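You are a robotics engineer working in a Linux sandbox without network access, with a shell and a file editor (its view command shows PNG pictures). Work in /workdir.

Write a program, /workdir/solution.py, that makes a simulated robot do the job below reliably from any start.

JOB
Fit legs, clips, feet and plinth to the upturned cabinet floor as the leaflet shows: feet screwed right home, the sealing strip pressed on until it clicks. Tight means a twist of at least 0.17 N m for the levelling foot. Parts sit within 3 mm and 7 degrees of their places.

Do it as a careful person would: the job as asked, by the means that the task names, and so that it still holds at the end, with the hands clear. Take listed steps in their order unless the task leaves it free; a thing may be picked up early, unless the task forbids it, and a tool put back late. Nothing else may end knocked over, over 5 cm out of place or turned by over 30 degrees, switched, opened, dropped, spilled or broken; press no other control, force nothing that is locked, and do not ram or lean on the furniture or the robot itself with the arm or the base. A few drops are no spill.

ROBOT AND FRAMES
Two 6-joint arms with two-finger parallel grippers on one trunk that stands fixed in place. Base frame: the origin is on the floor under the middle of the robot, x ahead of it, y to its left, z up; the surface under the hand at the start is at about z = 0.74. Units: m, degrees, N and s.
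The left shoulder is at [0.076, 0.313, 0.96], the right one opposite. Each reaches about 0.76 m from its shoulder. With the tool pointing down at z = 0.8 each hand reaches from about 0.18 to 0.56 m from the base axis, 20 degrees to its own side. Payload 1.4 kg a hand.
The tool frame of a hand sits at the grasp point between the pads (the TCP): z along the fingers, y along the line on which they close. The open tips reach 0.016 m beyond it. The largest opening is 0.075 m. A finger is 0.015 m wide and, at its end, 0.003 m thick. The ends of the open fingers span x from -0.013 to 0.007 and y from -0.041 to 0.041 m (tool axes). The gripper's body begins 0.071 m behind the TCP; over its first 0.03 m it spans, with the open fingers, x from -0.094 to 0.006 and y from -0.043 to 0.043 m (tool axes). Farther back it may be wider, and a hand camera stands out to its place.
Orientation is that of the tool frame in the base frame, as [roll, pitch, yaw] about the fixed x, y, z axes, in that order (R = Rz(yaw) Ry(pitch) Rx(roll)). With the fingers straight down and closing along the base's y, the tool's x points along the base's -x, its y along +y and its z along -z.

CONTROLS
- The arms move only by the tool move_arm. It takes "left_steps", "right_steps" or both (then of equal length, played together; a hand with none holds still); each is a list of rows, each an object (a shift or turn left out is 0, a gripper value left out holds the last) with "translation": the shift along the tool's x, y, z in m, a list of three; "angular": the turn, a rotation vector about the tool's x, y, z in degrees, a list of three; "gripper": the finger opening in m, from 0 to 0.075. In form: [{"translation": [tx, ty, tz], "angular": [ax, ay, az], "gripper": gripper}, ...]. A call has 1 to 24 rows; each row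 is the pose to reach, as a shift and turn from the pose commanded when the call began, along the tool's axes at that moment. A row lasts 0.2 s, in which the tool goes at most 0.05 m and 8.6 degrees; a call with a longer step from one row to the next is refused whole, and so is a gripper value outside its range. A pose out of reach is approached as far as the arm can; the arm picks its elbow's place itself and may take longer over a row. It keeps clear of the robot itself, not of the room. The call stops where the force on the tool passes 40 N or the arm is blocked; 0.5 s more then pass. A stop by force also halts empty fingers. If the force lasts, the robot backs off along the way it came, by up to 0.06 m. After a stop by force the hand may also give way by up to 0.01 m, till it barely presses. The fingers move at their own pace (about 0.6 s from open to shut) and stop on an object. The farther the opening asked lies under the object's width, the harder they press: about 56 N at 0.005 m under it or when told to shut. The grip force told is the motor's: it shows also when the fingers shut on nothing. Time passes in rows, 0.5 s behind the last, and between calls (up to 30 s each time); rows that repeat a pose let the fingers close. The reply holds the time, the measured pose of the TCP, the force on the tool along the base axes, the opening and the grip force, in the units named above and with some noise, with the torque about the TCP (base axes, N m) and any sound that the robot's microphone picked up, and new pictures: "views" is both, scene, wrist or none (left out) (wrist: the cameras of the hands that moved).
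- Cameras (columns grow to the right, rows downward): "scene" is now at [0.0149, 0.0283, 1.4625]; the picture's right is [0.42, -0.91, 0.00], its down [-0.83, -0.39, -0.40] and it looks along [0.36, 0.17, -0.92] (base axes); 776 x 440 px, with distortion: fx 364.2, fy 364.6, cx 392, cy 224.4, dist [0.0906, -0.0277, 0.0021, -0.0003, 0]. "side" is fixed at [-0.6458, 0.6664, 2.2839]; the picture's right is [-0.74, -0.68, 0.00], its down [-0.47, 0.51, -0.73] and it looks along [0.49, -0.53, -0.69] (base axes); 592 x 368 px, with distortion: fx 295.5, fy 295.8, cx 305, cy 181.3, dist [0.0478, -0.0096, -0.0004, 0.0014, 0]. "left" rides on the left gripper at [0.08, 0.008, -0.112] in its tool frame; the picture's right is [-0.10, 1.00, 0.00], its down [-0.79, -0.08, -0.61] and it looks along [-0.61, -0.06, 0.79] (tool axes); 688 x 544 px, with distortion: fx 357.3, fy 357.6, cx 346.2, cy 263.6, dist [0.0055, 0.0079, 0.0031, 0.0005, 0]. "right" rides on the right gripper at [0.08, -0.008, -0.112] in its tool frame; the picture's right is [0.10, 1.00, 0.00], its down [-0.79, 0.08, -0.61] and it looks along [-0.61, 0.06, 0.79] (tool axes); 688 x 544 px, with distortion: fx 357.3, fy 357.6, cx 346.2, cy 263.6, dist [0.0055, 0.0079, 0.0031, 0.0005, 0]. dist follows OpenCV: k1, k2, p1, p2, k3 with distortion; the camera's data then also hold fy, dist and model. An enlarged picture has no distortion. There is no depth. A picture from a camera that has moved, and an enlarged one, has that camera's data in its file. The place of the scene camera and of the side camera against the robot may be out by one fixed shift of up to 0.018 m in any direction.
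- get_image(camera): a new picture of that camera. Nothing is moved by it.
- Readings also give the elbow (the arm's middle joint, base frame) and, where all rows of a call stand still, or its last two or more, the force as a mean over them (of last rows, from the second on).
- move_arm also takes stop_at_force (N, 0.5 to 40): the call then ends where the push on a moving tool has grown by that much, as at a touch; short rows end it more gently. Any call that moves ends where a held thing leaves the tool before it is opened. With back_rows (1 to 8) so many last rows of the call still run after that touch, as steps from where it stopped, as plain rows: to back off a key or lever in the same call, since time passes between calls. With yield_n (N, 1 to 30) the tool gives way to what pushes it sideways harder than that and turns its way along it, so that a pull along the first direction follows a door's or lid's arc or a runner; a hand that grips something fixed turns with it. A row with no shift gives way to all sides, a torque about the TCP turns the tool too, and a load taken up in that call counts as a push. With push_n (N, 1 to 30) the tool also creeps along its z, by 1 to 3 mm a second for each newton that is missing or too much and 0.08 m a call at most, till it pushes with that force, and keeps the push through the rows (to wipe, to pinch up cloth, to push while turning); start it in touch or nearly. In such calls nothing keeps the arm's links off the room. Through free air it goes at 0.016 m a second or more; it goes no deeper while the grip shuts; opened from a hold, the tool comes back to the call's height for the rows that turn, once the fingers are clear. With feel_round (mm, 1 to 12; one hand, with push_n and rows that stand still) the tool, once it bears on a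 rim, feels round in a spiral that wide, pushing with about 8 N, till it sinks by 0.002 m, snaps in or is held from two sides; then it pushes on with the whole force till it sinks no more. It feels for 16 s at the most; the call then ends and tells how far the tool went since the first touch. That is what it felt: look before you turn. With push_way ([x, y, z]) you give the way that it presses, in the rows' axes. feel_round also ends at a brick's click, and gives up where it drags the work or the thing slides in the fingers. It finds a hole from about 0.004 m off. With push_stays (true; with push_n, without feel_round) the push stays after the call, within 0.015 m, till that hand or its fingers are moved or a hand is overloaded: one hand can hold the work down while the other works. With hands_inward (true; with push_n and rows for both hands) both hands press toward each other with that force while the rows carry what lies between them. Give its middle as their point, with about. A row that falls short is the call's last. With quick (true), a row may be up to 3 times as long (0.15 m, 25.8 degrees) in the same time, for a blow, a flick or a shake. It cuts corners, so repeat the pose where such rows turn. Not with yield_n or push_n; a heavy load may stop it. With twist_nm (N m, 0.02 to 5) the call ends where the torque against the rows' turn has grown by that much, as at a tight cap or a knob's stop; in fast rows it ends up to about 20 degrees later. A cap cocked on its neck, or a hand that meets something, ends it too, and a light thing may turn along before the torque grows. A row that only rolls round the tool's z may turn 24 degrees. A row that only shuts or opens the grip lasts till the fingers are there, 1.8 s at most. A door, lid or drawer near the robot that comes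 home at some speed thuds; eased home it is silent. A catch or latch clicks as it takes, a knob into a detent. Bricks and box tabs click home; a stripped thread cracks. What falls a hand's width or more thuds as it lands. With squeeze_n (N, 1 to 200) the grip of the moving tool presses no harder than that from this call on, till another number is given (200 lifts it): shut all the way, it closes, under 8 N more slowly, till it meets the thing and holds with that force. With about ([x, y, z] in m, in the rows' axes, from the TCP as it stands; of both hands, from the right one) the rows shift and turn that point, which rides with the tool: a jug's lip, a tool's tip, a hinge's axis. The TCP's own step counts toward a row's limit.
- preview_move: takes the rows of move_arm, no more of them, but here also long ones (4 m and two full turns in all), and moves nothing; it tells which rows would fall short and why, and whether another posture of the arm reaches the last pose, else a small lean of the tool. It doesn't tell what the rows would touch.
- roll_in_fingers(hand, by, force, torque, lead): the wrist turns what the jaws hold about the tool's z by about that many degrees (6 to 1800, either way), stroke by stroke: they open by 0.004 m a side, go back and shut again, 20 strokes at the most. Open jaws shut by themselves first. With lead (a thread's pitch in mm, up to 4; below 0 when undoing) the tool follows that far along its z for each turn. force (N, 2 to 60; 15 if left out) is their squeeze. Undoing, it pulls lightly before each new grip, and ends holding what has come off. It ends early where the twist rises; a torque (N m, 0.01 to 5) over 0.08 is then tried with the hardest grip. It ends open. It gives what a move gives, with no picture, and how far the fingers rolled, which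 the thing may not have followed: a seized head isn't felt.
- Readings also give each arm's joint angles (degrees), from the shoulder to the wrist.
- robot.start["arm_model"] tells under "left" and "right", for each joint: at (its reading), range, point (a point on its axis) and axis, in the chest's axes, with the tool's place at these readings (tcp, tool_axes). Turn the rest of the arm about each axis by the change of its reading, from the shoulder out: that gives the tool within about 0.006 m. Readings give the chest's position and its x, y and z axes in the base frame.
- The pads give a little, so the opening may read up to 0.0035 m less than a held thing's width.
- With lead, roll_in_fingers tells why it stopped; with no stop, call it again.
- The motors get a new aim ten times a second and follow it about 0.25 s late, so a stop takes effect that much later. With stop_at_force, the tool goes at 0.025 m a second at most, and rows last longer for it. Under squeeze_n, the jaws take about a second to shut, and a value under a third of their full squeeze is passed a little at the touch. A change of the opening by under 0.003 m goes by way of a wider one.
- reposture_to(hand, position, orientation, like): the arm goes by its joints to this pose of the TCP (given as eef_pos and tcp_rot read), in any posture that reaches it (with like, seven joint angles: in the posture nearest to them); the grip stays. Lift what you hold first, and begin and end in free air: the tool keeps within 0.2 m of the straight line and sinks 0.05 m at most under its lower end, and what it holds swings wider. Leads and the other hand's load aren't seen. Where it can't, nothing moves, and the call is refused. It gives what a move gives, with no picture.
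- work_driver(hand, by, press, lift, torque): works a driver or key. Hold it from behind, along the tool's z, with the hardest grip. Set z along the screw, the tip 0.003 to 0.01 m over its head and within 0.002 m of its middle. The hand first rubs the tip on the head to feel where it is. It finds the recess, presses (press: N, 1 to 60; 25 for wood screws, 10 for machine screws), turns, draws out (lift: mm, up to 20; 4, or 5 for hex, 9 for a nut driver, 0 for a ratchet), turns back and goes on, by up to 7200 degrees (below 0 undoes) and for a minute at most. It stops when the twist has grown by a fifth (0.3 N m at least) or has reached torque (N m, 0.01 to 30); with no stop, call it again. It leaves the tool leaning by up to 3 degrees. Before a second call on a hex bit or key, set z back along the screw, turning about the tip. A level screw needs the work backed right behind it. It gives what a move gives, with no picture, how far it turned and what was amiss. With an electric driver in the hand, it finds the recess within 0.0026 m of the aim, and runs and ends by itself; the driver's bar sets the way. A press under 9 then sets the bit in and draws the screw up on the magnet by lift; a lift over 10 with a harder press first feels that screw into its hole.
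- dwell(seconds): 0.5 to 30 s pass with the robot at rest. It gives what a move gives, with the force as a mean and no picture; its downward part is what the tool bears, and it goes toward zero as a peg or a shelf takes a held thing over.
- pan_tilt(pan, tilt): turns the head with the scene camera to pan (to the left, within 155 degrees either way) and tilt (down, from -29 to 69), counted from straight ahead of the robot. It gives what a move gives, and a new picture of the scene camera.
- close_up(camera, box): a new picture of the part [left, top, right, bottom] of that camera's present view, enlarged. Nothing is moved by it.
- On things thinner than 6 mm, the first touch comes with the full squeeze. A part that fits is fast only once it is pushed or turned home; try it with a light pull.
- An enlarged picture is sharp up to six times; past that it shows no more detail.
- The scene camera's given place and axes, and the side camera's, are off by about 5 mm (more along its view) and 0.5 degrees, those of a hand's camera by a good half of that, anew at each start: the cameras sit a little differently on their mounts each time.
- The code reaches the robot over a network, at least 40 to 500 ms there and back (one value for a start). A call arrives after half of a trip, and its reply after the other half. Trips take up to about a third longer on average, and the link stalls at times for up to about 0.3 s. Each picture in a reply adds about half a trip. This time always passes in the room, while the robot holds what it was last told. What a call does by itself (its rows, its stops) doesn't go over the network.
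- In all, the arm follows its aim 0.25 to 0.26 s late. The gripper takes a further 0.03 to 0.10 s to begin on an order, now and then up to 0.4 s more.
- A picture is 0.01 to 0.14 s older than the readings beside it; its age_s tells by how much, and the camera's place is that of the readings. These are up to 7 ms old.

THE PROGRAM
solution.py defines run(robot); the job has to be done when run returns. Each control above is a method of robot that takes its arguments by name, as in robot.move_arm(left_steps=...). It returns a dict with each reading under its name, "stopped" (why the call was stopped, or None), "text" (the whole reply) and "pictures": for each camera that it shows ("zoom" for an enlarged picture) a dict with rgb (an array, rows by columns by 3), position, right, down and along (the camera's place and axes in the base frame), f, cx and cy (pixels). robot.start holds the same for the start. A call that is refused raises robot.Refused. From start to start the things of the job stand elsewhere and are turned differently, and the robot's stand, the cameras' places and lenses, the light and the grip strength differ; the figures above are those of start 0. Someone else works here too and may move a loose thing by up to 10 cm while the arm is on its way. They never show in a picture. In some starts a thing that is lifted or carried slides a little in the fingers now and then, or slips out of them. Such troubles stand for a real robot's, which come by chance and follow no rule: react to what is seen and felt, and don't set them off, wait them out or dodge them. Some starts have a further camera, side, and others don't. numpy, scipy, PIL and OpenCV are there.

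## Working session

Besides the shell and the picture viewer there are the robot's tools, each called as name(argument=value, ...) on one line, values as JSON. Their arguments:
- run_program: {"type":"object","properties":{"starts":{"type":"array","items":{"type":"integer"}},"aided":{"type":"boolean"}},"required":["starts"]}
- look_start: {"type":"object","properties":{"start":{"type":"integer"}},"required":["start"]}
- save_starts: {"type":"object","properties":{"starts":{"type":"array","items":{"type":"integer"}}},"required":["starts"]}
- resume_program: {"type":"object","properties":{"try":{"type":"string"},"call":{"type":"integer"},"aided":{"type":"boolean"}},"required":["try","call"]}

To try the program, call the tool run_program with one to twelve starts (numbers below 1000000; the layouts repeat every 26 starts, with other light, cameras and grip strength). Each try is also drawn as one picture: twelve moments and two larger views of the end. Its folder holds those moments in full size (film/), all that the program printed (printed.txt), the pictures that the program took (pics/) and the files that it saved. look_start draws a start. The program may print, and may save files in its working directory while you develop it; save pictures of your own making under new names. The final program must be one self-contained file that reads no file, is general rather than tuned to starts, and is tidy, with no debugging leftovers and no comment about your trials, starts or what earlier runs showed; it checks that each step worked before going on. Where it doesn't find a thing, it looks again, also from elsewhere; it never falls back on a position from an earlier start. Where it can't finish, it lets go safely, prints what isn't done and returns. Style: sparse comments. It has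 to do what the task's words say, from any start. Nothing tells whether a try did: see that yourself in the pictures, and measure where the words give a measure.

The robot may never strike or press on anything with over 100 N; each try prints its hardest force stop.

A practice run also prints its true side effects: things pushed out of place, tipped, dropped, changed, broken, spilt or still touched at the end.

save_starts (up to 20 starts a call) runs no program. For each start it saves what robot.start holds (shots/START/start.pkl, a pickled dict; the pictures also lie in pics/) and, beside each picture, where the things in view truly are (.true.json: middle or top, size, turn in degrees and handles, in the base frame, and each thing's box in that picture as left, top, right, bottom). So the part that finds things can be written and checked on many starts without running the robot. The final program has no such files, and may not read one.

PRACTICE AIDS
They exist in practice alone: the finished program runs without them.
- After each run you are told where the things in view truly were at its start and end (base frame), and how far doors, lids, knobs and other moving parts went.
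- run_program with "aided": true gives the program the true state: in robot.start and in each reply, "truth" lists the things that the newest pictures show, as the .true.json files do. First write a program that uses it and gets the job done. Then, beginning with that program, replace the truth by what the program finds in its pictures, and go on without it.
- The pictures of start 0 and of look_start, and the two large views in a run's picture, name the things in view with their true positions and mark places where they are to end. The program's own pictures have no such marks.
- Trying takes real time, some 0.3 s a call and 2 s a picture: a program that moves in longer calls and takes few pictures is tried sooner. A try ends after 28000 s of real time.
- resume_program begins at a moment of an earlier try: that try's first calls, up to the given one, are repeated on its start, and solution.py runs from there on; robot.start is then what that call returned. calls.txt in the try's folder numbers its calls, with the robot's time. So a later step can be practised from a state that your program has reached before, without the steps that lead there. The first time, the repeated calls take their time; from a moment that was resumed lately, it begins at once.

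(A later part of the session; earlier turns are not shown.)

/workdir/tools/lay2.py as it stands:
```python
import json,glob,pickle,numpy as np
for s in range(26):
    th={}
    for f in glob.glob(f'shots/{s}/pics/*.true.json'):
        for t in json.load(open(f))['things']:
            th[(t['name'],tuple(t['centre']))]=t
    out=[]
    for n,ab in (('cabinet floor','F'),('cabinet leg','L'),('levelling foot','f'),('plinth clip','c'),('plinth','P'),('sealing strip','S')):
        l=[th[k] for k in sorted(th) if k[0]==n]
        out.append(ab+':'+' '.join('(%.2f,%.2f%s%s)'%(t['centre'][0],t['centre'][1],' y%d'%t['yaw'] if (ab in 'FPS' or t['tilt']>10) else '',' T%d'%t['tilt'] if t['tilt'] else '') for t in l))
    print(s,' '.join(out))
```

```bash
cd /workdir && cat src/vision.py exp/lib.py
```

```text
# ---------------------------------------------------------------- fitting shapes to pictures

# Log brightness, red against green and blue against green of each material, under white light.
TONES = np.array([
    [-1.45, 0.00, 0.00], [0.00, 0.00, 0.00], [-0.80, -0.20, 0.25], [-0.45, 0.25, -0.48],
    [-1.00, 0.42, -0.42], [-0.80, 0.70, -0.75], [-0.55, 0.00, 0.02], [-0.25, 0.00, 0.02],
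    [-0.75, 0.00, 0.02], [-1.40, 0.00, 0.00], [-0.80, -0.20, 0.20], [-0.70, 0.00, 0.00]])
EMPHASIS = np.array([1.0, 2.0, 2.0])


def tones(rgb):
    log = np.log(np.maximum(rgb, 0) + np.float32(14))
    r, g, b = log[..., 0], log[..., 1], log[..., 2]
    return np.stack([(r + g + b) / 3, r - g, b - g], -1)


def camera_pose(picture):
    u, _, v = np.linalg.svd(np.stack([picture['right'], picture['down'], picture['along']], 1))
    return pose(u @ v, picture['position'])


class View:
    """An undistorted picture taken by the camera whose pose is the given frame."""

    def __init__(self, picture, frame):
        self.frame = frame
        self.f = np.array([picture['f'], picture.get('fy', picture['f'])], float)
        self.c = np.array([picture['cx'], picture['cy']], float) - 0.5
        self.rgb = np.ascontiguousarray(picture['rgb'])
        self.size = np.array(self.rgb.shape[1::-1])
        if 'dist' in picture:
            K = np.array([[self.f[0], 0, self.c[0]], [0, self.f[1], self.c[1]], [0, 0, 1]])
            grid = cv2.initUndistortRectifyMap(K, np.array(picture['dist'], float), None, K,
                                               tuple(self.size), cv2.CV_32FC1)
            self.rgb = cv2.remap(self.rgb, *grid, cv2.INTER_CUBIC, borderMode=cv2.BORDER_REPLICATE)
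        self.smooth = cv2.GaussianBlur(self.rgb.astype(np.float32), (0, 0), 0.6)

    def project(self, points):
        q = apply(inv(self.frame.pose), points)
        return q[..., :2] / np.maximum(q[..., 2:], 0.01) * self.f + self.c, q[..., 2]

    def rays(self, pixels):
        q = (np.asarray(pixels, float) - self.c) / self.f
        return unit(np.concatenate([q, np.ones_like(q[..., :1])], -1) @ self.frame.pose[:3, :3].T)

    def ground(self, pixels, z):
        eye, rays = self.frame.pose[:3, 3], self.rays(pixels)
        return eye + rays * (z - eye[2]) / np.minimum(rays[..., 2:], -1e-3)

    def inside(self, pixels, margin=3):
        return ((pixels > margin) & (pixels < self.size - 1 - margin)).all(-1)

    def sees(self, body):
        q = apply(inv(self.frame.pose), body.middle)
        return (abs(q[:2] - (self.size / 2 - self.c) / self.f * q[2])
                < self.size / 2 / self.f * q[2] + 1.6 * body.shape.radius).all()


def lookup(image, pixels):
    flat = pixels.reshape(len(pixels), -1, 2).astype(np.float32)
    out = cv2.remap(image, flat, None, cv2.INTER_LINEAR, borderMode=cv2.BORDER_REPLICATE)
    return out.reshape(pixels.shape[:-1] + image.shape[2:])


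class Edges:
    """The edge points of a body that a view should show, and the change of tone across each."""

    def __init__(self, view, body, bodies, solids, most=260):
        self.view, self.body = view, body
        T, eye = body.pose, view.frame.pose[:3, 3]
        lines = body.shape.edges(apply(inv(T), eye))
        points = apply(T, lines[:, :3])
        pixels, depth = view.project(points)
        along = view.project(points + MM * lines[:, 3:] @ T[:3, :3].T)[0] - pixels
        keep = np.flatnonzero(view.inside(pixels) & (depth > 0.04)
                              & (np.linalg.norm(along, axis=1) > 0.25 * MM * view.f[0] / np.maximum(depth, 0.01)))
        keep = keep[np.linspace(0, len(keep) - 1, min(len(keep), 3 * most)).astype(int)]
        normal = unit(along[keep] @ np.array([[0.0, 1], [-1, 0]]))
        span = np.maximum(1.0, 0.45 * MM * view.f[0] / depth[keep])[:, None]
        rays = view.rays(np.concatenate([pixels[keep] - span * normal, pixels[keep] + span * normal]))
        far, solid, face = (a.reshape(2, len(keep), *a.shape[1:]) for a in solids.cast(eye, rays))
        hits = eye + rays.reshape(2, -1, 3) * far[..., None]
        own = ((solids.owner[solid] == bodies.index(body))
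               & (abs(((hits - points[keep]) * face).sum(-1)) < 0.6 * MM)
               & (np.linalg.norm(hits - points[keep], axis=-1) < 0.012))
        behind = far > np.linalg.norm(points[keep] - eye, axis=1) - 0.002
        material = solids.materials[solid]
        change = (TONES[material[1]] - TONES[material[0]]) * EMPHASIS
        strong = (np.linalg.norm(change, axis=1) > 0.3) & (material != UNKNOWN).all(0)
        crease = ((face[0] * face[1]).sum(1) < 0.8) | (abs(far[0] - far[1]) > 0.02)
        good = np.flatnonzero(own.any(0) & (own | behind).all(0) & (strong | crease))
        good = good[np.linspace(0, len(good) - 1, min(len(good), most)).astype(int)]
        self.local, self.normal = lines[keep[good], :3], normal[good]
        self.change, self.strong, self.materials = change[good], strong[good], material[:, good]
        self.found, self.trust = pixels[keep[good]], np.zeros(len(good))

    def pixels(self):
        return self.view.project(apply(self.body.pose, self.local))[0]

    def agreement(self, seen, change):
        """How well a change of tone seen across an edge bears out the expected one, from 0 to 1."""
        size = np.linalg.norm(change, axis=-1) + 1e-6
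        along = (seen * change).sum(-1) / size
        cosine = along / (np.linalg.norm(seen, axis=-1) + 1e-6)
        return np.clip(along / np.minimum(0.45 * size, 0.5), 0, 1) * np.clip(cosine / 0.6, 0, 1)

    def match(self, radius):
        """Finds the picture's edge near each point, within radius pixels."""
        if not len(self.local):
            return
        steps = np.arange(-math.ceil(radius) - 3, math.ceil(radius) + 4.0)
        middle = self.pixels()
        track = middle[:, None] + steps[None, :, None] * self.normal[:, None]
        side = 1.2 * (self.normal @ np.array([[0.0, 1], [-1, 0]]))[:, None]
        profile = sum(lookup(self.view.smooth, track + k * side) for k in (-1, 0, 1)) / 3
        slope = np.linalg.norm(profile[:, 4:-2] - profile[:, 2:-4], axis=-1)
        before = np.linalg.norm(profile[:, 3:-3] - profile[:, 1:-5], axis=-1)
        after = np.linalg.norm(profile[:, 5:-1] - profile[:, 3:-3], axis=-1)
        tone = tones(profile) * EMPHASIS.astype(np.float32)
        seen = tone[:, 5:-1] - tone[:, 1:-5]
        plain = 0.5 * np.clip((np.linalg.norm(seen, axis=-1) - 0.06) / 0.2, 0, 1)
        alike = (self.materials[0] == self.materials[1])[:, None]
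        plain = np.where(alike & (np.linalg.norm(seen[..., 1:], axis=-1) > 0.25 + 0.5 * abs(seen[..., 0])), 0, plain)
        score = np.where(self.strong[:, None], self.agreement(seen, self.change[:, None]), plain)
        score = score * ((slope >= before) & (slope > after) & (slope > 4)) * self.view.inside(track[:, 3:-3], 2)
        best = (score * np.exp(-0.7 * (steps[3:-3] / radius) ** 2)).argmax(1)
        pick = np.arange(len(best)), best
        fine = 0.5 * (before[pick] - after[pick]) / (before[pick] + after[pick] - 2 * slope[pick] - 1e-6)
        self.found = middle + (steps[3:-3][best] + np.clip(fine, -0.5, 0.5))[:, None] * self.normal
        self.trust = score[pick]

    def misses(self):
        return ((self.found - self.pixels()) * self.normal).sum(1)

    def rows(self, free):
        """How each point moves across its edge with the free frames."""
        C = self.view.frame.pose
        points = apply(self.body.pose, self.local)
        q = apply(inv(C), points)
        n = self.normal * self.view.f / q[:, 2:]
        pull = np.concatenate([n, -(n * q[:, :2]).sum(1, keepdims=True) / q[:, 2:]], 1) @ C[:3, :3].T
        J = np.zeros((len(points), 6 * len(free)))
        for i, frame in enumerate(free):
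            sign = int(self.body.rides(frame)) - int(self.view.frame.rides(frame))
            if sign:
                T = frame.pose
                J[:, 6 * i:6 * i + 3] = sign * np.cross(points - T[:3, 3], pull) @ T[:3, :3]
                J[:, 6 * i + 3:6 * i + 6] = sign * pull @ T[:3, :3]
        return J


def trace(views, targets, bodies, most=260):
    solids = Solids(bodies)
    traced = [Edges(view, body, bodies, solids, most) for view in views for body in targets if view.sees(body)]
    return [edges for edges in traced if len(edges.local)]


def fit(views, targets, bodies, free, radii=(8, 4, 2.5, 2), most=260):
    """Moves the free frames till the targets' edges lie on those of the pictures."""
    for radius in radii:
        traced = trace(views, targets, bodies, most)
        for edges in traced:
            edges.match(radius)
        for width in (0.6, 0.4, 0.3):
            H, b = np.zeros((6 * len(free),) * 2), np.zeros(6 * len(free))
            for edges in traced:
                miss, J = edges.misses(), edges.rows(free)
                w = edges.trust / (1 + (miss / (width * radius)) ** 2) ** 2 / max(1.0, 0.4 * radius) ** 2
                H += J.T @ (J * w[:, None])
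                b += J.T @ (w * miss)
            for i, frame in enumerate(free):
                own = slice(6 * i, 6 * i + 6)
                H[own, own] += frame.weight
                b[own] += frame.weight @ twist(frame.local, frame.prior)
            for frame, step in zip(free, np.linalg.solve(H, b).reshape(-1, 6)):
                frame.local = twisted(frame.local, step)
    spread = np.linalg.inv(H)
    for i, frame in enumerate(free):
        frame.spread = spread[6 * i:6 * i + 6, 6 * i:6 * i + 6]
    return traced


def support(traced, body=None, within=1.3):
    """The share of the clear edge points that the pictures bear out, and their number."""
    hits = [(edges.trust * (abs(edges.misses()) < within))[edges.strong] > 0.3
            for edges in traced if body is None or edges.body is body]
    hits = np.concatenate(hits) if hits else np.zeros(0)
    return hits.sum() / max(len(hits), 1), len(hits)


def search(view, traced, reach, turns=(0,)):
    """The shift (pixels) and turn (degrees) of the traced edges that the picture bears out best."""
    pixels, normal, change = (np.concatenate(part) for part in zip(*[
        (e.pixels()[e.strong], e.normal[e.strong], e.change[e.strong]) for e in traced]))
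    if len(pixels) < 8:
        return np.zeros(2), 0, np.zeros(2)
    some = np.linspace(0, len(pixels) - 1, min(len(pixels), 220)).astype(int)
    pixels, normal, change = pixels[some], normal[some], change[some].astype(np.float32)
    step = max(2.0, reach / 13)
    tone = cv2.GaussianBlur(tones(view.smooth) * EMPHASIS.astype(np.float32), (0, 0), 0.4 * step)
    grid = np.arange(-reach, reach + 0.1, step)
    shifts = np.array([s for s in itertools.product(grid, grid) if math.hypot(*s) <= reach])
    middle, best = pixels.mean(0), []
    for turn in turns:
        R = rz(turn)[:2, :2]
        spots = (middle + (pixels - middle) @ R.T)[:, None] + shifts
        across = (0.8 * step * normal @ R.T)[:, None]
        seen = lookup(tone, spots + across) - lookup(tone, spots - across)
        score = (traced[0].agreement(seen, change[:, None]) * view.inside(spots)).mean(0)
        score = score - 0.04 * (shifts ** 2).sum(1) / reach ** 2
        best.append((score.max(), turn, score.argmax()))
    _, turn, index = max(best)
    return shifts[index], turn, middle

import os,sys
os.environ['OMP_NUM_THREADS']=os.environ['OPENBLAS_NUM_THREADS']='1'
for f in ['src/geo.py','src/shape.py','src/vision.py','exp/kin0.py','exp/shapes0.py']:
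    exec(compile(open('/workdir/'+f).read(),'/workdir/'+f,'exec'))
import pickle,time,glob,json
np.set_printoptions(precision=3,suppress=True,linewidth=170)
def load(run):
    L=pickle.load(open(glob.glob(f'/workdir/runs/{run}/log.pkl')[0],'rb'))
    for e in L:
        for p in e['pictures'].values():
            if 'jpg' in p: p['rgb']=cv2.imdecode(p.pop('jpg'),1)[...,::-1].copy()
    return L
def draw(view,traced,scale=1,gamma=0.7):
    im=(255*(view.rgb/255.)**gamma).astype(np.uint8)
    im=cv2.resize(im,None,fx=scale,fy=scale,interpolation=cv2.INTER_CUBIC)
    for e in traced:
        if e.view is not view: continue
        ok=(e.trust>0.15)&(abs(e.misses())<1.3)
        for p,o,s in zip(e.pixels(),ok,e.strong):
            q=((p+0.5)*scale-0.5)*16
            cv2.circle(im,(int(q[0]),int(q[1])),18,((0,255,0) if s else (0,200,255)) if o else ((255,0,0) if s else (255,0,255)),-1,cv2.LINE_AA,4)
    return im
def tile(ims,cols,name,w=None):
    if w: ims=[cv2.resize(i,(w,int(i.shape[0]*w/i.shape[1])),interpolation=cv2.INTER_AREA) for i in ims]
    h=max(i.shape[0] for i in ims); w=max(i.shape[1] for i in ims)
    S=np.zeros((h*((len(ims)+cols-1)//cols),w*cols,3),np.uint8)
    for k,i in enumerate(ims): S[(k//cols)*h:(k//cols)*h+i.shape[0],(k%cols)*w:(k%cols)*w+i.shape[1]]=i
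    cv2.imwrite('/workdir/out/'+name+'.png',S[...,::-1])
def truth_pose(t,shape):
    R=rz(t['yaw']); return pose(R,np.array(t['centre'])-R@shape.middle)
def shape_step(sets, build, P, keys, extra=('bias',), prior=3.0, quiet=False):
    """sets: list of (traced, free). One GN step for shape parameters, poses marginalised."""
    base=build(P); alt=[build({**P,k:P[k]+1e-3}) for k in keys]
    n=len(keys)+len(extra); H=np.zeros((n,n)); b=np.zeros(n); rs=[]
    for traced,free,bodyset in sets:
        m=6*len(free); A=np.zeros((n+m,n+m)); c=np.zeros(n+m)
        for e in traced:
            miss=e.misses(); J=e.rows(free); K=np.zeros((len(miss),n))
            if e.body in bodyset:
                eye=apply(inv(e.body.pose),e.view.frame.pose[:3,3])
                E=base.edges(eye)[:,:3]; idx=np.linalg.norm(E[None]-e.local[:,None],axis=2).argmin(1)
                p0=e.view.project(apply(e.body.pose,E[idx]))[0]
                for i,a in enumerate(alt):
                    Ea=a.edges(eye)[:,:3]
                    if len(Ea)==len(E): K[:,i]=((e.view.project(apply(e.body.pose,Ea[idx]))[0]-p0)*e.normal).sum(1)*1e3
            px=e.pixels()
            for j,k in enumerate(extra):
                i=len(keys)+j
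                if k=='bias': K[:,i]=-np.clip(e.change[:,0],-1,1)
                if k=='f%': K[:,i]=((px-e.view.c)*e.normal).sum(1)/100
                if k=='cx': K[:,i]=e.normal[:,0]
                if k=='cy': K[:,i]=e.normal[:,1]
                if k=='k1%': q=(px-e.view.c)/e.view.f; K[:,i]=((px-e.view.c)*e.normal).sum(1)*(q**2).sum(1)/100
            w=e.trust/(1+(miss/1.2)**2)**2; JJ=np.hstack([K,J]); A+=JJ.T@(JJ*w[:,None]); c+=JJ.T@(w*miss); rs.append(miss[e.trust>0.3])
        for i,f in enumerate(free):
            o=slice(n+6*i,n+6*i+6); A[o,o]+=f.weight; c[o]+=f.weight@twist(f.local,f.prior)
        if m:
            X=np.linalg.solve(A[n:,n:],np.c_[A[n:,:n],c[n:]])
            H+=A[:n,:n]-A[:n,n:]@X[:,:n]; b+=c[:n]-A[:n,n:]@X[:,n]
        else: H+=A; b+=c
    H+=np.eye(n)/prior**2; d=np.linalg.solve(H,b); sd=np.sqrt(np.diag(np.linalg.inv(H)))
    P={**P,**{k:P[k]+x for k,x in zip(keys,d)}}
    if not quiet: print('mad %.3f'%np.median(abs(np.concatenate(rs))),' '.join('%s=%.2f(%.2f)'%(k,P.get(k,x),s) for k,x,s in zip(list(keys)+list(extra),d,sd)))
    return P
```

```bash
cd /workdir && cat exp/shapes0.py exp/kin0.py exp/util0.py
```

```text
def floor_shape(p):
    s = Shape(6)
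    s.box(WHITE, (-150, 150), (-134.7, 135), (0, p['t']))
    s.block(BLUE, (-150, 150), (-135, -134.7), (0, p['t']-0.05))
    tri = [(-p['tw'], p['ty']), (p['tw'], p['ty']), (0, p['tt'])]
    s.solid(BLUE, [(x, y, z) for x, y in tri for z in (p['t'] - 1, p['t'] + 0.2)])
    for a, b in zip(tri, tri[1:] + tri[:1]): s.line((*a, p['t'] + 0.2), (*b, p['t'] + 0.2))
    for x in (-p['sx'], p['sx']):
        for y in (-p['sy'], p['sy']):
            s.square(BLACK, p['plate'], (p['t'], p['pz']), x, y)
            s.collar(BLACK, p['boss'], p['hole'], (p['pz'], p['bz']), x, y)
    return s.done()
FLOOR_P = dict(t=18, tw=22, ty=-55, tt=-95, sx=105, sy=80, plate=62, pz=21, boss=35.5, hole=23, bz=37.5)
def table_shape():
    s = Shape(); s.block(TABLE, (0, 1200), (-600, 900), (-30, 0)); return s.done()
def finger_shape(p, sg):
    s = Shape(5)
    V = [(p['x1'], 0, p['zt']), (p['x0'], 0, p['zt']), (p['x1'], 3, p['zt']), (p['x0'], 3, p['zt']),
         (p['b1'], 0, p['zb']), (p['b0'], 0, p['zb']), (p['c1'], p['cy'], p['zb']), (p['c0'], p['cy'], p['zb'])]
    s.solid(ROBOT, [(x, sg * y, z) for x, y, z in V])
    return s.done()
FING_P = dict(x1=8, x0=-10, zt=16, b1=10, b0=-65, zb=-68, c1=10, c0=-65, cy=25)
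def body_shape():
    s = Shape(); s.block(ROBOT, (-94, 10), (-62, 62), (-110, -66)); return s.done()
def cal_fit(L, FP=FLOOR_P):
    F=[t for t in L[0]['truth'] if t['name']=='cabinet floor'][0]
    sh=floor_shape(FP); floor=Frame(truth_pose(F,sh),None,sh); table=Frame(at(0,0,740),None,table_shape())
    out=[]
    for e in L:
        if not e['tag'].startswith('cal_') or not e['pictures']: continue
        h=e['tag'][4:]; p=e['pictures'][h]
        T=read_pose(e,h); C=camera_pose(p); cam=Frame(C)
        M=inv(C)@T; w=e[h+'_width']*500
        bodies=[floor,table,Frame(M,cam,body_shape())]+[Frame(M@at(0,s*w,0),cam,finger_shape(FING_P,s)) for s in (-1,1)]
        v=View(p,cam)
        tr=trace([v],[floor],bodies)
        sft,turn,mid=search(v,tr,50,(-6,-3,0,3,6))
        r0,r1=v.rays(mid),v.rays(mid+sft)
        R=rot(-r0*math.radians(turn))@align(r1,r0)
        cam.local=pose(R@C[:3,:3],C[:3,3]); cam.expect(weights(5,15))
        tr=fit([v],[floor],bodies,[cam],(12,8,5,3,2,2),500)
        out.append(dict(e=e,h=h,v=v,tr=tr,cam=cam,C=C,T=T,sup=support(tr),bodies=bodies))
    return out
LEG_P=dict(peg=22.1,pc=3,pe=18,fz0=17.2,fz1=20.3,fl=36,body=30,bz=43.3,be=26,bc=46.6,shaft=28,sz=81.3,th=21.6,top=94)
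def leg_shape(p):
    s=Shape(3)
    s.chamfer(BLACK,(p['peg'],p['pe']),(p['pc'],0)); s.square(BLACK,p['peg'],(p['pc'],p['fz0']))
    s.square(BLACK,p['fl'],(p['fz0'],p['fz1'])); s.square(BLACK,p['body'],(p['fz1'],p['bz']))
    s.chamfer(BLACK,(p['body'],p['be']),(p['bz'],p['bc']))
    s.cylinder(BLACK,p['shaft'],(p['bc'],p['sz'])); s.cylinder(BLACK,p['th'],(p['sz'],p['top']))
    return s.done()
CLIP_P=dict(o=40,i=31.6,h=20,sw=6,hw=18,y0=27.2,y1=31.2,z0=1.5,z1=18,s0=1.5,s1=18)
def clip_shape(p):
    s=Shape(2.5); s.collar(ORANGE,p['o'],p['i'],(0,p['h']))
    s.box(ORANGE,(-p['sw']/2,p['sw']/2),(-p['y0'],-p['o']/2),(p['s0'],p['s1']))
    s.box(ORANGE,(-p['hw']/2,p['hw']/2),(-p['y1'],-p['y0']),(p['z0'],p['z1']))
    return s.done()
FOOT_P=dict(boss=36,bz=19.1,rim=49,rz=29.6,pad=42.3,top=31,bore=23)
def foot_shape(p):
    s=Shape(3); s.cylinder(GREY,p['boss'],(0,p['bz'])); s.cylinder(GREY,p['rim'],(p['bz'],p['rz'])); s.cylinder(GREY,p['pad'],(p['rz'],p['top']))
    s.cylinder(BLACK,p['bore'],(-0.1,0.4))
    return s.done()
PLINTH_P=dict(t=16,h=100,l=150,bx=105,pw=23.7,pt=2,z0=13,z1=59,o=14.6,i=10.6,lip=4.5,ly=8,d=12)
def plinth_shape(p):
    s=Shape(4); s.box(BROWN,(-p['l'],p['l']),(-p['t'],0),(0,p['h']))
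    for c in (-p['bx'],p['bx']):
        z=(p['z0'],p['z1']); s.box(STEEL,(c-p['pw'],c+p['pw']),(0,p['pt']),z)
        for k in (-1,1):
            s.box(STEEL,(c+k*p['i'],c+k*p['o']),(p['pt'],p['ly']),z); s.box(STEEL,(c+k*p['lip'],c+k*p['o']),(p['ly'],p['d']),z)
    return s.done()
STRIP_P=dict(l=150,w=11.3,i=8.8,h=14,d=11)
def strip_shape(p):
    s=Shape(6); x=(-p['l'],p['l'])
    s.block(PALE,x,(-p['w'],p['w']),(p['d'],p['h']))
    for k in (-1,1): s.block(PALE,x,(k*p['i'],k*p['w']),(0,p['d']))
    s.outline(x,(-p['w'],p['w']),(0,p['h'])); s.outline(x,(-p['i'],p['i']),(0,p['d']))
    return s.done()
BOARD_P=dict(w=125,l=165,t=12,hx=85,h0=20,h1=115,o=44,i=24,hz=31,px=88,pg=9.6,pw=8,py=55,pl=7,pz=32)
def board_shape(p,side):
    s=Shape(5); s.box(WOOD,(-p['w'],p['w']),(-p['l'],p['l']),(0,p['t']))
    for y in (p['h0'],p['h1']): s.collar(WOOD,p['o'],p['i'],(p['t'],p['hz']),side*p['hx'],y)
    if side>0:
        for k in (-1,1):
            for j in (-1,1): s.box(WOOD,(-p['px']+k*p['pg'],-p['px']+k*(p['pg']+p['pw'])),(j*p['py']-p['pl'],j*p['py']+p['pl']),(p['t'],p['pz']))
    return s.done()
PS={'cabinet floor':FLOOR_P,'cabinet leg':LEG_P,'plinth clip':CLIP_P,'levelling foot':FOOT_P,'plinth':PLINTH_P,'sealing strip':STRIP_P,'parts board':BOARD_P}
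BUILD={'cabinet floor':floor_shape,'cabinet leg':leg_shape,'plinth clip':clip_shape,'levelling foot':foot_shape,'plinth':plinth_shape,'sealing strip':strip_shape,'parts board':lambda p:board_shape(p,1),'parts board R':lambda p:board_shape(p,-1)}
def truth_world(things,PS):
    bodies=[Frame(at(0,0,740),None,table_shape(),'table')]
    for t in things:
        n=t['name']
        if n not in PS or t['tilt']>6: continue
        key=n+' R' if n=='parts board' and t['centre'][1]<0.2 else n
        sh=BUILD[key](PS[n]); b=Frame(truth_pose(t,sh),None,sh,key); b.t=t; bodies.append(b)
    return bodies
def hand_bodies(e,h,cam,p):
    M=inv(camera_pose(p))@read_pose(e,h); w=e[h+'_width']*500
    return [Frame(M,cam,body_shape())]+[Frame(M@at(0,s*w,0),cam,finger_shape(FING_P,s)) for s in (-1,1)]
def aim(v,targets,bodies,reach,turns=(0,)):
    tr=trace([v],targets,bodies)
    if not tr: return
    sft,turn,mid=search(v,tr,reach,turns); r0,r1=v.rays(mid),v.rays(mid+sft); C=v.frame.pose
    v.frame.local=pose(rot(-r0*math.radians(turn))@align(r1,r0)@C[:3,:3],C[:3,3])
SIDE = {'left': -1.0, 'right': 1.0}
LOW = np.radians([-140, -88, 14, -88, -88, -118])
HIGH = np.radians([140, 118, 175, 88, 88, 118])
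UPPER, FORE, BEND, WRIST = 0.264, 0.25224, math.radians(13.76), 0.074
TOOL = np.array([0.0439, 0.0, 0.166])

def joints(hand, reading):
    q = np.radians(reading[hand + '_joint angles'])
    s = SIDE[hand]
    return np.array([s * q[0], q[1], q[3], q[4], s * (q[5] - math.pi / 2), s * q[6]])

def to_reading(hand, g):
    s = SIDE[hand]; g = np.degrees(g)
    return [s*g[0], g[1], 0.0, g[2], g[3], s*g[4]+90, s*g[5]]

def fk(hand, g):
    out = np.array([math.cos(g[0]), math.sin(g[0]), 0.0])
    n = np.cross(UP, out)
    d = lambda t: math.sin(t) * out + math.cos(t) * UP
    sh = np.array([0.06, -0.3 * SIDE[hand], 0.96]) + 0.02 * out
    el = sh + UPPER * d(g[1])
    w4 = el + FORE * d(g[1] + g[2] - BEND)
    a = d(g[1] + g[2] + g[3])
    w = w4 + WRIST * a
    x = np.cross(n, a)
    R = np.stack([x, n, a], 1) @ rot([g[4], 0, 0]) @ rot([0, 0, g[5]])
    return pose(R, w + R @ TOOL)

def ik(hand, T):
    T = np.asarray(T)
    R, p = T[..., :3, :3], T[..., :3, 3]
    w = p - R @ TOOL - np.array([0.06, -0.3 * SIDE[hand], 0.96])
    g1 = np.arctan2(w[..., 1], w[..., 0])
    c, s = np.cos(g1), np.sin(g1)
    radial = R[..., 0, :] * c[..., None] + R[..., 1, :] * s[..., None]
    normal = R[..., 1, :] * c[..., None] - R[..., 0, :] * s[..., None]
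    g5 = -np.arcsin(np.clip(normal[..., 2], -1, 1))
    g6 = np.arctan2(normal[..., 0], normal[..., 1])
    pitch = np.arctan2(radial[..., 2], R[..., 2, 2]) % (2 * math.pi)
    r = np.hypot(w[..., 0], w[..., 1]) - 0.02 - WRIST * np.sin(pitch)
    h = w[..., 2] - WRIST * np.cos(pitch)
    cosine = (r * r + h * h - UPPER ** 2 - FORE ** 2) / (2 * UPPER * FORE)
    e = np.arccos(np.clip(cosine, -1, 1))
    g2 = np.arctan2(r, h) - np.arctan2(FORE * np.sin(e), UPPER + FORE * np.cos(e))
    g3 = e + BEND
    g = np.stack([g1, g2, g3, pitch - g2 - g3, g5, g6], -1)
    room = np.minimum(g - LOW, HIGH - g).min(-1)
    return g, np.degrees(np.where(np.abs(cosine) < 1, room, -np.abs(cosine)+1-0.01))

def read_pose(r, hand):
    return pose(Rotation.from_euler('xyz', r[hand + '_tcp_rot'], degrees=True).as_matrix(), r[hand + '_eef_pos'])

def down(p, yaw=0, tilt=0):
    return pose(rz(yaw) @ ry(180 - tilt), p)

def rows_to(A, B, step=0.04, turn=7.0, n=None, grip=None):
    d, a = gap(A, B)
    n = n or max(1, int(math.ceil(max(d / step, a / turn))))
    out = []
    for i in range(1, n + 1):
        D = inv(A) @ blend(A, B, i / n)
        row = {'translation': [float(x) for x in D[:3, 3]], 'angular': [float(x) for x in np.degrees(rot_vector(D[:3, :3]))]}
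        if grip is not None: row['gripper'] = grip
        out.append(row)
    return out

import pickle, time, os
class Bot:
    def __init__(s, robot):
        s.robot = robot; s.r = robot.start; s.log = []
        s.cmd = {h: read_pose(s.r, h) for h in SIDE}
        s.truth = {}
        s.note(s.r, 'start')
    def note(s, r, tag):
        if 'left_eef_pos' in r: s.r = r
        e = {k: v for k, v in r.items() if k != 'pictures'}
        e['pictures'] = {c: dict(p) for c, p in r.get('pictures', {}).items()}
        e['tag'] = tag; e['cmd'] = {h: s.cmd[h].copy() for h in SIDE}
        s.log.append(e)
        if r.get('truth'): s.things = r['truth'] if isinstance(r['truth'], list) else r['truth']['things']
        return r
    def go(s, hand, T, grip=None, tag='', hold=0, step=0.04, turn=7.0, **kw):
        while True:
            A = s.cmd[hand]
            rows = rows_to(A, T, step, turn, grip=grip)
            B = T
            if len(rows) + hold > 24:
                B = blend(A, T, 20 / len(rows)); rows = rows[:20]
            else:
                rows += [rows[-1]] * hold
            s.cmd[hand] = B
            r = s.note(s.robot.move_arm(**{hand + '_steps': rows}, **kw), tag)
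            if r['stopped']:
                print('STOP', tag, r['stopped']); s.cmd[hand] = read_pose(r, hand); return r
            if B is T: return r
    def zoom(s, cam, box, tag=''):
        return s.note(s.robot.close_up(camera=cam, box=[int(b) for b in box]), tag)
    def save(s):
        for e in s.log:
            for p in e['pictures'].values():
                if 'rgb' in p: p['jpg'] = cv2.imencode('.png', p.pop('rgb')[..., ::-1])[1]
        pickle.dump(s.log, open('log.pkl', 'wb'))
def proj(p, X):
    d = np.asarray(X) - p['position']
    return np.array([p['cx'] + p['f'] * (d @ p['right']) / (d @ p['along']), p['cy'] + p['f'] * (d @ p['down']) / (d @ p['along'])])

CAM = {h: pose(np.array([[0.10*SIDE[h], 1, 0], [-0.79, 0.08*SIDE[h], -0.61], [-0.61, 0.06*SIDE[h], 0.79]]).T, [0.08, -0.008*SIDE[h], -0.112]) for h in SIDE}
def look_pose(target, dist, yaw, tilt, roll=0, up=12):
    R = rz(yaw) @ ry(180 - tilt) @ rz(roll)
    a = math.radians(37.7 - up)
    d = R @ np.array([-math.sin(a), 0, math.cos(a)])
    cam = np.asarray(target) - dist * d
    return pose(R, cam - R @ np.array([0.08, 0, -0.112]))
def lowest(T):
    P = np.array([[0,.04,.016],[0,-.04,.016],[-.094,.045,-.071],[-.094,-.045,-.071],[.11,.025,-.1],[.11,-.025,-.1]])
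    return apply(T, P)[:, 2].min()
```

```bash
cd /workdir && cat exp/cal2.py exp/e3.py exp/fing.py; python3 tools/lay2.py | cut -c1-400 | head -60
```

```text
exec(open('/workdir/exp/lib.py').read())
from scipy.optimize import least_squares
D=pickle.load(open('/workdir/out/cal.pkl','rb'))
def fk2(hand,g,L):
    out = np.array([math.cos(g[0]), math.sin(g[0]), 0.0]); n = np.cross(UP, out)
    d = lambda t: math.sin(t) * out + math.cos(t) * UP
    sh = np.array([0.06, -0.3 * SIDE[hand], 0.96]) + (0.02+L[0]) * out+L[4]*n
    el = sh + (UPPER+L[1]) * d(g[1]); w4 = el + (FORE+L[2]) * d(g[1] + g[2] - BEND)
    a = d(g[1] + g[2] + g[3]); w = w4 + (WRIST+L[3]) * a
    R = np.stack([np.cross(n, a), n, a], 1) @ rot([g[4], 0, 0]) @ rot([0, 0, g[5]])
    return pose(R, w + R @ TOOL),(sh,el,w4,w,n,R)
def torque(hand,g):
    T,(sh,el,w4,w,n,R)=fk2(hand,g,np.zeros(5))
    ms=[((sh+el)/2,1.3),((el+w4)/2,1.0),((w4+w)/2,0.5),(w+R@[0.005,0,0.05],0.9)]
    t=lambda o,ax,k:sum(np.cross(p-o,[0,0,-9.8*m])@ax for p,m in ms[k:])
    return np.array([0,t(sh,n,0),t(el,n,1),t(w4,n,2),t(w,np.cross(n,w-w4)/WRIST,3),t(w,R[:,2],3)])
groups=dict(off=[3]*6,mr=[.4]*3,mp=[3]*3,floor=[.35,.35,.3,.3],base=[10]*3,tilt=[1]*2,len=[5]*5,flex=[0.5]*6,back=[.2]*6)
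for use in (['base'],['base','tilt'],['len'],['flex'],['flex','back'],['flex','back','base','tilt','len']):
 print('==',use)
 for run in ('005_start7','005_start5'):
  for h in SIDE:
   d=[x for x in D if x['run']==run and x['h']==h]
   for x in d:
    x['gm']=ik(h,x['T'])[0]; x['gc']=ik(h,x['cmd'])[0]; x['dir']=np.sign(x['gc']-ik(h,blend(x['prev'],x['cmd'],0.9))[0]); x['tau']=torque(h,x['gm'])
    x['W']=np.linalg.cholesky(np.linalg.inv(x['S']*0.2+np.linalg.inv(weights(0.1,0.3)))).T
   names=['off','mr','mp','floor']+use; sg=np.concatenate([groups[k] for k in names])
   def un(p):
    q={k:np.zeros(len(v)) for k,v in groups.items()}; i=0
    for k in names: q[k]=p[i:i+len(q[k])]; i+=len(q[k])
    return q
   def model(q,x):
    c=np.array([0.4,0.18,0.75]); B=pose(None,[0.06,-0.3*SIDE[h],0.92])
    return pose(rz(q['floor'][3]),c+q['floor'][:3]*1e-3)@pose(None,-c)@B@pose(rot(np.radians([*q['tilt'],0])),q['base']*1e-3)@inv(B)@fk2(h,x['gm']+np.radians(q['off']+q['flex']*x['tau']+q['back']*x['dir']),q['len']*1e-3)[0]@inv(x['T'])@x['C']@pose(rot(np.radians(q['mr'])),q['mp']*1e-3)
   def res(p):
    q=un(p); return np.concatenate([x['W']@twist(x['Ct'],model(q,x)) for x in d]+[p/sg])
   r=least_squares(res,np.zeros(len(sg))); q=un(r.x)
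   tw=np.array([twist(x['Ct']@inv(x['C'])@x['T'],model(q,x)@inv(x['C'])@x['T']) for x in d])
   print(run[-1],h[0],'cost',round(r.cost),'tcp',(tw[:,3:].std(0)*1e3).round(2),' '.join(k+str(q[k].round(2)) for k in (use+['off','mp'])))
def run(robot):
    b = Bot(robot)
    th = list(b.things)
    F = [t for t in th if t['name'] == 'cabinet floor'][0]
    rng = np.random.default_rng(1)
    b.go('right', down([0.3, -0.36, 1.0], -10))
    if abs(F['centre'][0] - 0.352) < 0.002:
        b.go('left', down([0.15, 0.6, 1.0], 70))
        p = b.note(robot.get_image(camera='scene'), 'scene')['pictures']['scene']
        for R, P in ((rz(20) @ ry(115), [0.47, 0.25, 1.0]), (rz(20) @ ry(115) @ rz(90), [0.47, 0.25, 1.0]), (rz(20) @ ry(115) @ rz(-90), [0.47, 0.25, 1.0]), (rz(-50) @ ry(115) @ rz(-90), [0.36, 0.15, 1.0]), (rz(-90) @ ry(115) @ rz(-130), [0.30, 0.13, 1.0])):
            T = pose(R, P); print(ik('left', T))
            if ik('left', T)[1] < 0: continue
            b.note(robot.reposture_to(hand='left', position=list(P), orientation=list(Rotation.from_matrix(R).as_euler('xyz', degrees=True))), 'rep')
            b.cmd['left'] = read_pose(b.r, 'left')
            for g in (0.075, 0.02):
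                b.go('left', T, grip=g, hold=5, views='wrist', tag='grip')
                c = proj(p, apply(T, [-0.01, 0, -0.07])); w = 120
                b.zoom('scene', [c[0] - w, c[1] - w * .57, c[0] + w, c[1] + w * .57], 'gripzoom')
        b.go('left', down([0.3, 0.4, 1.0], 0), grip=0.075)
    for hand in ('left', 'right'):
        if hand == 'right': b.go('left', down([0.15, 0.6, 1.0], 70))
        seen = set()
        for t in th:
            if (t['centre'][1] > 0.2) != (hand == 'left') or t['name'] in ('cabinet floor',): continue
            key = (t['name'], t['tilt'] // 30)
            if key in seen: continue
            seen.add(key)
            tgs = [np.array(t['centre'])]
            if t['name'] in ('plinth', 'sealing strip'):
                tgs = [tgs[0] + s * rz(t['yaw'])[:, 0] * (0.105 if t['name'] == 'plinth' else 0.14) for s in (-1, 1)]
            for tg in tgs:
                dirs = []
                for k in range(600):
                    T = look_pose(tg, rng.uniform(0.2, 0.27) + 0.1 * (t['name'] == 'parts board'), rng.uniform(-180, 180), rng.uniform(-35, 45), 0, up=rng.uniform(10, 25))
                    if ik(hand, T)[1] < 4 or lowest(T) < 0.875 or T[0, 3] > F['centre'][0] + 0.09: continue
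                    if min(ik(hand, blend(b.cmd[hand], T, s))[1] for s in np.linspace(0, 1, 12)) < 1: continue
                    if apply(T,[.1,0,-.1])[0] < 0.2 or abs(T[1,3]-0.15) > 0.5: continue
                    d = unit(apply(T, [0.08, 0, -0.112]) - tg)
                    if any(angle(d, e) < 38 for e in dirs): continue
                    dirs.append(d)
                    r = b.go(hand, T, views='wrist', tag='part ' + t['name'], hold=2)
                    c = proj(r['pictures'][hand], tg); w = 130
                    if t['name'] != 'parts board':
                        b.zoom(hand, [max(0, c[0] - w), max(0, c[1] - w * .79), c[0] + w, max(0, c[1] - w * .79) + w * 1.58], 'zoom ' + t['name'])
                    b.log[-1]['target'] = t
                    if len(dirs) == 3: break
    b.save()
exec(open('/workdir/exp/lib.py').read())
P=dict(z0=12,a0=0.5,b0=7.5,t0=2.5,z1=-15,a1=-20,b1=6,t1=7,z2=-55,a2=-53,b2=4,t2=21,z3=-69,a3=-65,b3=3,t3=22)
def finger(p):
    s=Shape(3)
    secs=[[(p['a%d'%k],0,p['z%d'%k]),(p['b%d'%k],0,p['z%d'%k]),(p['b%d'%k],p['t%d'%k],p['z%d'%k]),(p['a%d'%k]*.7+.3*p['b%d'%k],p['t%d'%k],p['z%d'%k])] for k in range(4)]
    secs=np.array(secs)*[1,p['sg'],1]
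    for k,(A,B) in enumerate(zip(secs,secs[1:])):
        s.solid(ROBOT,np.r_[A,B])
        for i in range(3): s.line(A[i],B[i])
    s.line(secs[0][0],secs[0][1]); s.line(secs[0][1],secs[0][2])
    return s.done()
items=[]
for s in range(26):
    d=pickle.load(open(f'/workdir/shots/{s}/start.pkl','rb'))
    for h in SIDE:
        p=d['pictures'][h]; items.append((p,inv(read_pose(d,h))@camera_pose(p),d[h+'_width']))
p0,M0,_=[i for i in items][0]
for n,w in ((7,.02),(13,.02),(19,.02),(25,.02),(31,.02)):
    p=json.load(open('/workdir/runs/006_start0/pics/%03d_left.json'%n)); p['rgb']=cv2.imread('/workdir/runs/006_start0/pics/%03d_left.png'%n)[...,::-1]
    items.append((p,M0,w))
bg=Shape(); bg.block(WOOD,(-3000,1000),(-2000,2000),(400,500)); bg.block(WOOD,(-600,-500),(-2000,2000),(-2000,500)); bg=Frame(np.eye(4),None,bg.done())
V=[(View(p,Frame(M)),w) for p,M,w in items]
for v,w in V: v.frame.expect(weights(.35,(2,2,3.5)))
for it in range(9):
    sh={s:finger({**P,'sg':s}) for s in (-1,1)}; data=[]
    for v,w in V:
        fs=[Frame(at(0,s*w*500,0),None,sh[s]) for s in (-1,1)]
        body=Shape(); body.block(ROBOT,(-94,8),(-62,62),(-110,-67))
        tr=fit([v],fs,fs+[bg,Frame(np.eye(4),None,body.done())],[v.frame],(16,10,6) if it<2 else (8,4) if it<5 else (4,2.5),400); data.append((v,fs,tr))
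    keys='z0 a0 b0 t0 a1 b1 t1 a2 b2 t2 b3 t3'.split()
    # both fingers share the parameters
    class Both: pass
    H=np.zeros((len(keys),)*2); b=np.zeros(len(keys)); n=len(keys)
    alt={s:[finger({**P,'sg':s,k:P[k]+1e-3}) for k in keys] for s in (-1,1)}; rs=[]
    for v,fs,tr in data:
        A=np.zeros((n+6,n+6)); c=np.zeros(n+6)
        for e in tr:
            s=-1 if e.body is fs[0] else 1
            E=sh[s].lines[:,:3]; idx=np.linalg.norm(E[None]-e.local[:,None],axis=2).argmin(1); px=e.pixels()
            K=np.stack([((v.project(apply(e.body.pose,a.lines[idx,:3]))[0]-px)*e.normal).sum(1)*1e3 for a in alt[s]],1)
            m=e.misses(); w=e.trust/(1+(m/(4 if it<4 else 1.5))**2)**2; J=np.c_[K,e.rows([v.frame])]; A+=J.T@(J*w[:,None]); c+=J.T@(w*m); rs.append(m[e.trust>.3])
        A[n:,n:]+=v.frame.weight; c[n:]+=v.frame.weight@twist(v.frame.local,v.frame.prior)
        X=np.linalg.solve(A[n:,n:],np.c_[A[n:,:n],c[n:]]); H+=A[:n,:n]-A[:n,n:]@X[:,:n]; b+=c[:n]-A[:n,n:]@X[:,n]
    d=np.linalg.solve(H+np.eye(n)*.1,b); P.update({k:P[k]+x for k,x in zip(keys,d)})
print(np.median(abs(np.concatenate(rs))),{k:round(float(x),2) for k,x in P.items()})
T=np.array([twist(v.frame.prior,v.frame.local) for v,w in V]); T=np.c_[np.degrees(T[:,:3]),T[:,3:]*1e3]
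print(T[:52].mean(0),T[:52].std(0)); print(T[[14,15,10,11]]); print(T[[0,52,53,54,55,56]])
tile([draw(data[i][0],data[i][2])[170:460,40:650] for i in (0,3,53,55)],2,'a',760)
0 F:(0.35,0.27 y-88) L:(0.28,0.04 T4) (0.41,0.44 y108 T101) (0.47,0.01) (0.53,0.56) f:(0.20,0.00) (0.32,0.72) (0.35,-0.20) (0.36,0.60) c:(0.20,0.08 y91 T26) (0.21,0.58) P:(0.32,0.66 y-179) S:(0.31,-0.14 y1)
1 F:(0.49,0.16 y-90) L:(0.41,-0.01 y110 T100) (0.57,0.46 y-47 T94) (0.59,-0.07) (0.73,0.41 y-7 T94) f:(0.29,0.23) (0.29,-0.10 y-94 T70) (0.29,0.47 y68 T70) (0.50,-0.33) c:(0.39,0.35) (0.41,-0.14) P:(0.46,0.63 y75 T4) S:(0.50,-0.26 y0)
2 F:(0.40,0.26 y-90) L:(0.33,0.07) (0.33,0.61) (0.43,0.44 y-89 T100) (0.44,-0.02 y-95 T94) f:(0.26,0.62) (0.28,-0.08) (0.46,0.60) (0.46,-0.19 y-81 T24) c:(0.21,0.08 y-26 T17) (0.22,0.56) P:(0.41,0.79 y163 T90) S:(0.38,-0.14 y0)
3 F:(0.41,0.18 y-93) L:(0.36,-0.15) (0.44,0.39) (0.56,0.02 y-20 T94) (0.56,0.34 y-149 T88) f:(0.38,0.53) (0.47,-0.15) (0.53,0.50) (0.58,-0.18) c:(0.24,0.42) (0.34,-0.04) P:(0.36,0.66 y-154 T6) S:(0.38,-0.28 y157)
4 F:(0.42,0.15 y-90) L:(0.34,-0.12) (0.39,0.31 y144 T81) (0.49,-0.11) (0.49,0.45 y-159 T94) f:(0.33,-0.18) (0.33,0.39) (0.46,-0.18) (0.58,0.43) c:(0.21,0.45 y-57 T25) (0.26,-0.07) P:(0.35,0.64 y-89 T4) S:(0.32,-0.27 y-12)
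5 F:(0.44,0.20 y-91) L:(0.45,-0.01) (0.47,0.37 y-84 T94) (0.54,-0.01) (0.62,0.50) f:(0.24,0.53 y-137 T70) (0.48,-0.11) (0.54,0.48) (0.58,-0.11) c:(0.35,-0.03) (0.36,0.48) P:(0.41,0.74 y-10 T90) S:(0.43,-0.22 y174)
6 F:(0.45,0.24 y-89) L:(0.40,0.45) (0.44,-0.01) (0.50,-0.03 T4) (0.60,0.48) f:(0.38,0.02) (0.40,0.54) (0.41,-0.07) (0.52,0.58) c:(0.29,-0.09) (0.30,0.52) P:(0.47,0.75 y173 T90) S:(0.41,-0.21 y-175)
7 F:(0.35,0.15 y-88) L:(0.28,0.35) (0.31,-0.06) (0.43,0.43 y12 T94) (0.45,-0.13) f:(0.32,0.46) (0.39,-0.31 y75 T24) (0.52,-0.12) (0.56,0.42 y133 T180) c:(0.21,0.36) (0.28,-0.20) P:(0.33,0.55 y180) S:(0.34,-0.26 y2)
8 F:(0.46,0.15 y-93) L:(0.51,-0.07) (0.57,0.44 y-171 T94) (0.60,0.49) (0.68,-0.11) f:(0.42,0.49) (0.44,0.38) (0.51,-0.16) (0.64,-0.25) c:(0.34,0.38) (0.39,-0.15) P:(0.48,0.56 y-177) S:(0.41,-0.27 y23)
9 F:(0.41,0.21 y88) L:(0.39,0.41) (0.41,0.05 y-168 T80) (0.48,0.53) (0.49,-0.06 y56 T94) f:(0.39,0.68) (0.39,0.51) (0.42,-0.25) (0.63,-0.12) c:(0.31,0.43) (0.36,-0.04) P:(0.42,0.60 y180) S:(0.44,-0.19 y2)
10 F:(0.46,0.15 y-92) L:(0.47,-0.01 y78 T103) (0.48,0.37 T4) (0.59,-0.05) (0.62,0.48) f:(0.25,0.30) (0.38,-0.17) (0.56,-0.17) (0.58,0.38) c:(0.28,-0.07) (0.34,0.48) P:(0.50,0.58 y77) S:(0.46,-0.28 y-18 T12)
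11 F:(0.55,0.21 y-90) L:(0.46,-0.04) (0.46,0.40) (0.58,-0.07) (0.64,0.45) f:(0.32,0.02 y-41 T23) (0.40,0.53) (0.58,-0.24) c:(0.34,0.44 y-2 T21) (0.39,-0.12) P:(0.51,0.61 y-177) S:(0.52,-0.19 y7)
12 F:(0.47,0.10 y-90) L:(0.37,-0.11) (0.44,-0.16 T5) (0.45,0.34) (0.59,0.30) f:(0.35,-0.23) (0.39,0.56) (0.46,-0.34) (0.46,0.45) c:(0.22,-0.22 y146 T21) (0.32,0.42) P:(0.42,0.50 y180) S:(0.41,-0.29 y4)
13 F:(0.45,0.17 y-92) L:(0.47,-0.07 y78 T76) (0.49,0.45 y92 T100) (0.61,-0.08) (0.64,0.42) f:(0.31,-0.25) (0.36,-0.03) (0.41,0.50) (0.49,0.49) c:(0.34,-0.12) (0.36,0.43) P:(0.52,0.60 y175) S:(0.51,-0.25 y19)
14 F:(0.50,0.12 y-92) L:(0.41,0.39) (0.45,-0.15) (0.58,0.41) (0.64,-0.08) f:(0.48,-0.36) (0.49,0.42) (0.68,-0.15) c:(0.31,0.29 y-156 T18) (0.33,-0.20) P:(0.47,0.51 y-179) S:(0.47,-0.28 y0)
15 F:(0.44,0.10 y-174) L:(0.40,-0.14) (0.46,0.25 y76 T71) (0.58,0.31) (0.67,-0.13 y89 T94) f:(0.48,0.32) (0.51,-0.20) (0.61,0.47 y100 T70) (0.62,-0.19 y136 T70) c:(0.31,0.39) (0.37,-0.20) P:(0.41,0.61 y5 T90) S:(0.41,-0.39 y-5 T180)
16 F:(0.43,0.21 y-91) L:(0.40,0.43) (0.46,0.06 y-29 T83) (0.58,-0.04) (0.58,0.52) f:(0.23,-0.17) (0.23,0.57) (0.30,-0.10) (0.57,0.58 y-95 T70) c:(0.28,0.01) (0.30,0.48) P:(0.38,0.71 y20) S:(0.44,-0.23 y157 T11)
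17 F:(0.40,0.25 y-89) L:(0.37,-0.01 T5) (0.44,0.41 y-15 T80) (0.46,0.05) (0.49,0.53) f:(0.37,0.75) (0.42,0.55) (0.57,-0.02) (0.58,-0.10) c:(0.21,0.03 y-84 T23) (0.30,0.57) P:(0.38,0.65 y180) S:(0.37,-0.16 y154)
18 F:(0.50,0.23 y-92) L:(0.44,0.47) (0.46,-0.13 y62 T94) (0.52,-0.06 y-96 T94) (0.59,0.49) f:(0.49,0.56) (0.50,-0.16) (0.62,0.56) (0.67,-0.06) c:(0.31,0.44 y102 T20) (0.40,-0.04) P:(0.38,0.70 y-85 T4) S:(0.53,-0.27 y-172 T180)
19 F:(0.51,0.17 y-88) L:(0.43,0.49) (0.56,0.00 y3 T81) (0.63,-0.03) (0.67,0.45) f:(0.28,0.33) (0.35,-0.14) (0.54,-0.13) (0.56,0.51) c:(0.36,0.51) (0.40,-0.06) P:(0.50,0.64 y0) S:(0.48,-0.21 y-175)
20 F:(0.40,0.21 y-90) L:(0.33,0.02) (0.45,0.42 y3 T21) (0.48,0.42) (0.52,-0.01) f:(0.20,0.29) (0.24,-0.01) (0.33,-0.08) (0.51,0.50) c:(0.25,0.49) (0.26,-0.10) P:(0.38,0.57 y2) S:(0.37,-0.23 y36 T7)
21 F:(0.50,0.16 y-87) L:(0.56,-0.06 y140 T71) (0.56,0.46) (0.68,-0.10) (0.68,0.41) f:(0.41,0.49) (0.41,0.61) (0.47,-0.33) (0.52,-0.17) c:(0.38,0.39) (0.44,-0.09) P:(0.45,0.56 y-175) S:(0.52,-0.26 y-180)
22 F:(0.47,0.19 y171) L:(0.46,0.53) (0.49,-0.07) (0.59,-0.07) (0.62,0.43) f:(0.29,-0.01 y49 T22) (0.49,0.66) (0.52,0.42) (0.68,-0.10) c:(0.31,0.40) (0.38,-0.11) P:(0.46,0.59 y179) S:(0.40,-0.25 y-149)
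23 F:(0.36,0.16 y-89) L:(0.30,0.42 T5) (0.34,0.01 y1 T82) (0.44,-0.07) (0.56,0.50 y55 T94) f:(0.27,-0.04) (0.30,-0.15) (0.38,0.63 y90 T24) (0.39,0.47) c:(0.20,0.42) (0.20,-0.05) P:(0.34,0.58 y171) S:(0.35,-0.26 y-14)
24 F:(0.34,0.26 y-90) L:(0.25,0.47 y-64 T94) (0.28,0.00) (0.39,0.07) (0.40,0.42 y87 T78) f:(0.29,-0.21) (0.33,0.74) (0.48,0.02) (0.52,0.59) c:(0.18,0.02) (0.20,0.58) P:(0.33,0.65 y180) S:(0.26,-0.12 y-176)
25 F:(0.51,0.26 y-92) L:(0.39,0.01) (0.40,0.43 y-77 T100) (0.58,0.04) (0.66,0.41 y-163 T92) f:(0.36,0.61) (0.52,-0.21) (0.62,-0.10) (0.63,0.55) c:(0.27,0.04) (0.34,0.49) P:(0.49,0.77 y1 T90) S:(0.41,-0.11 y176)
```

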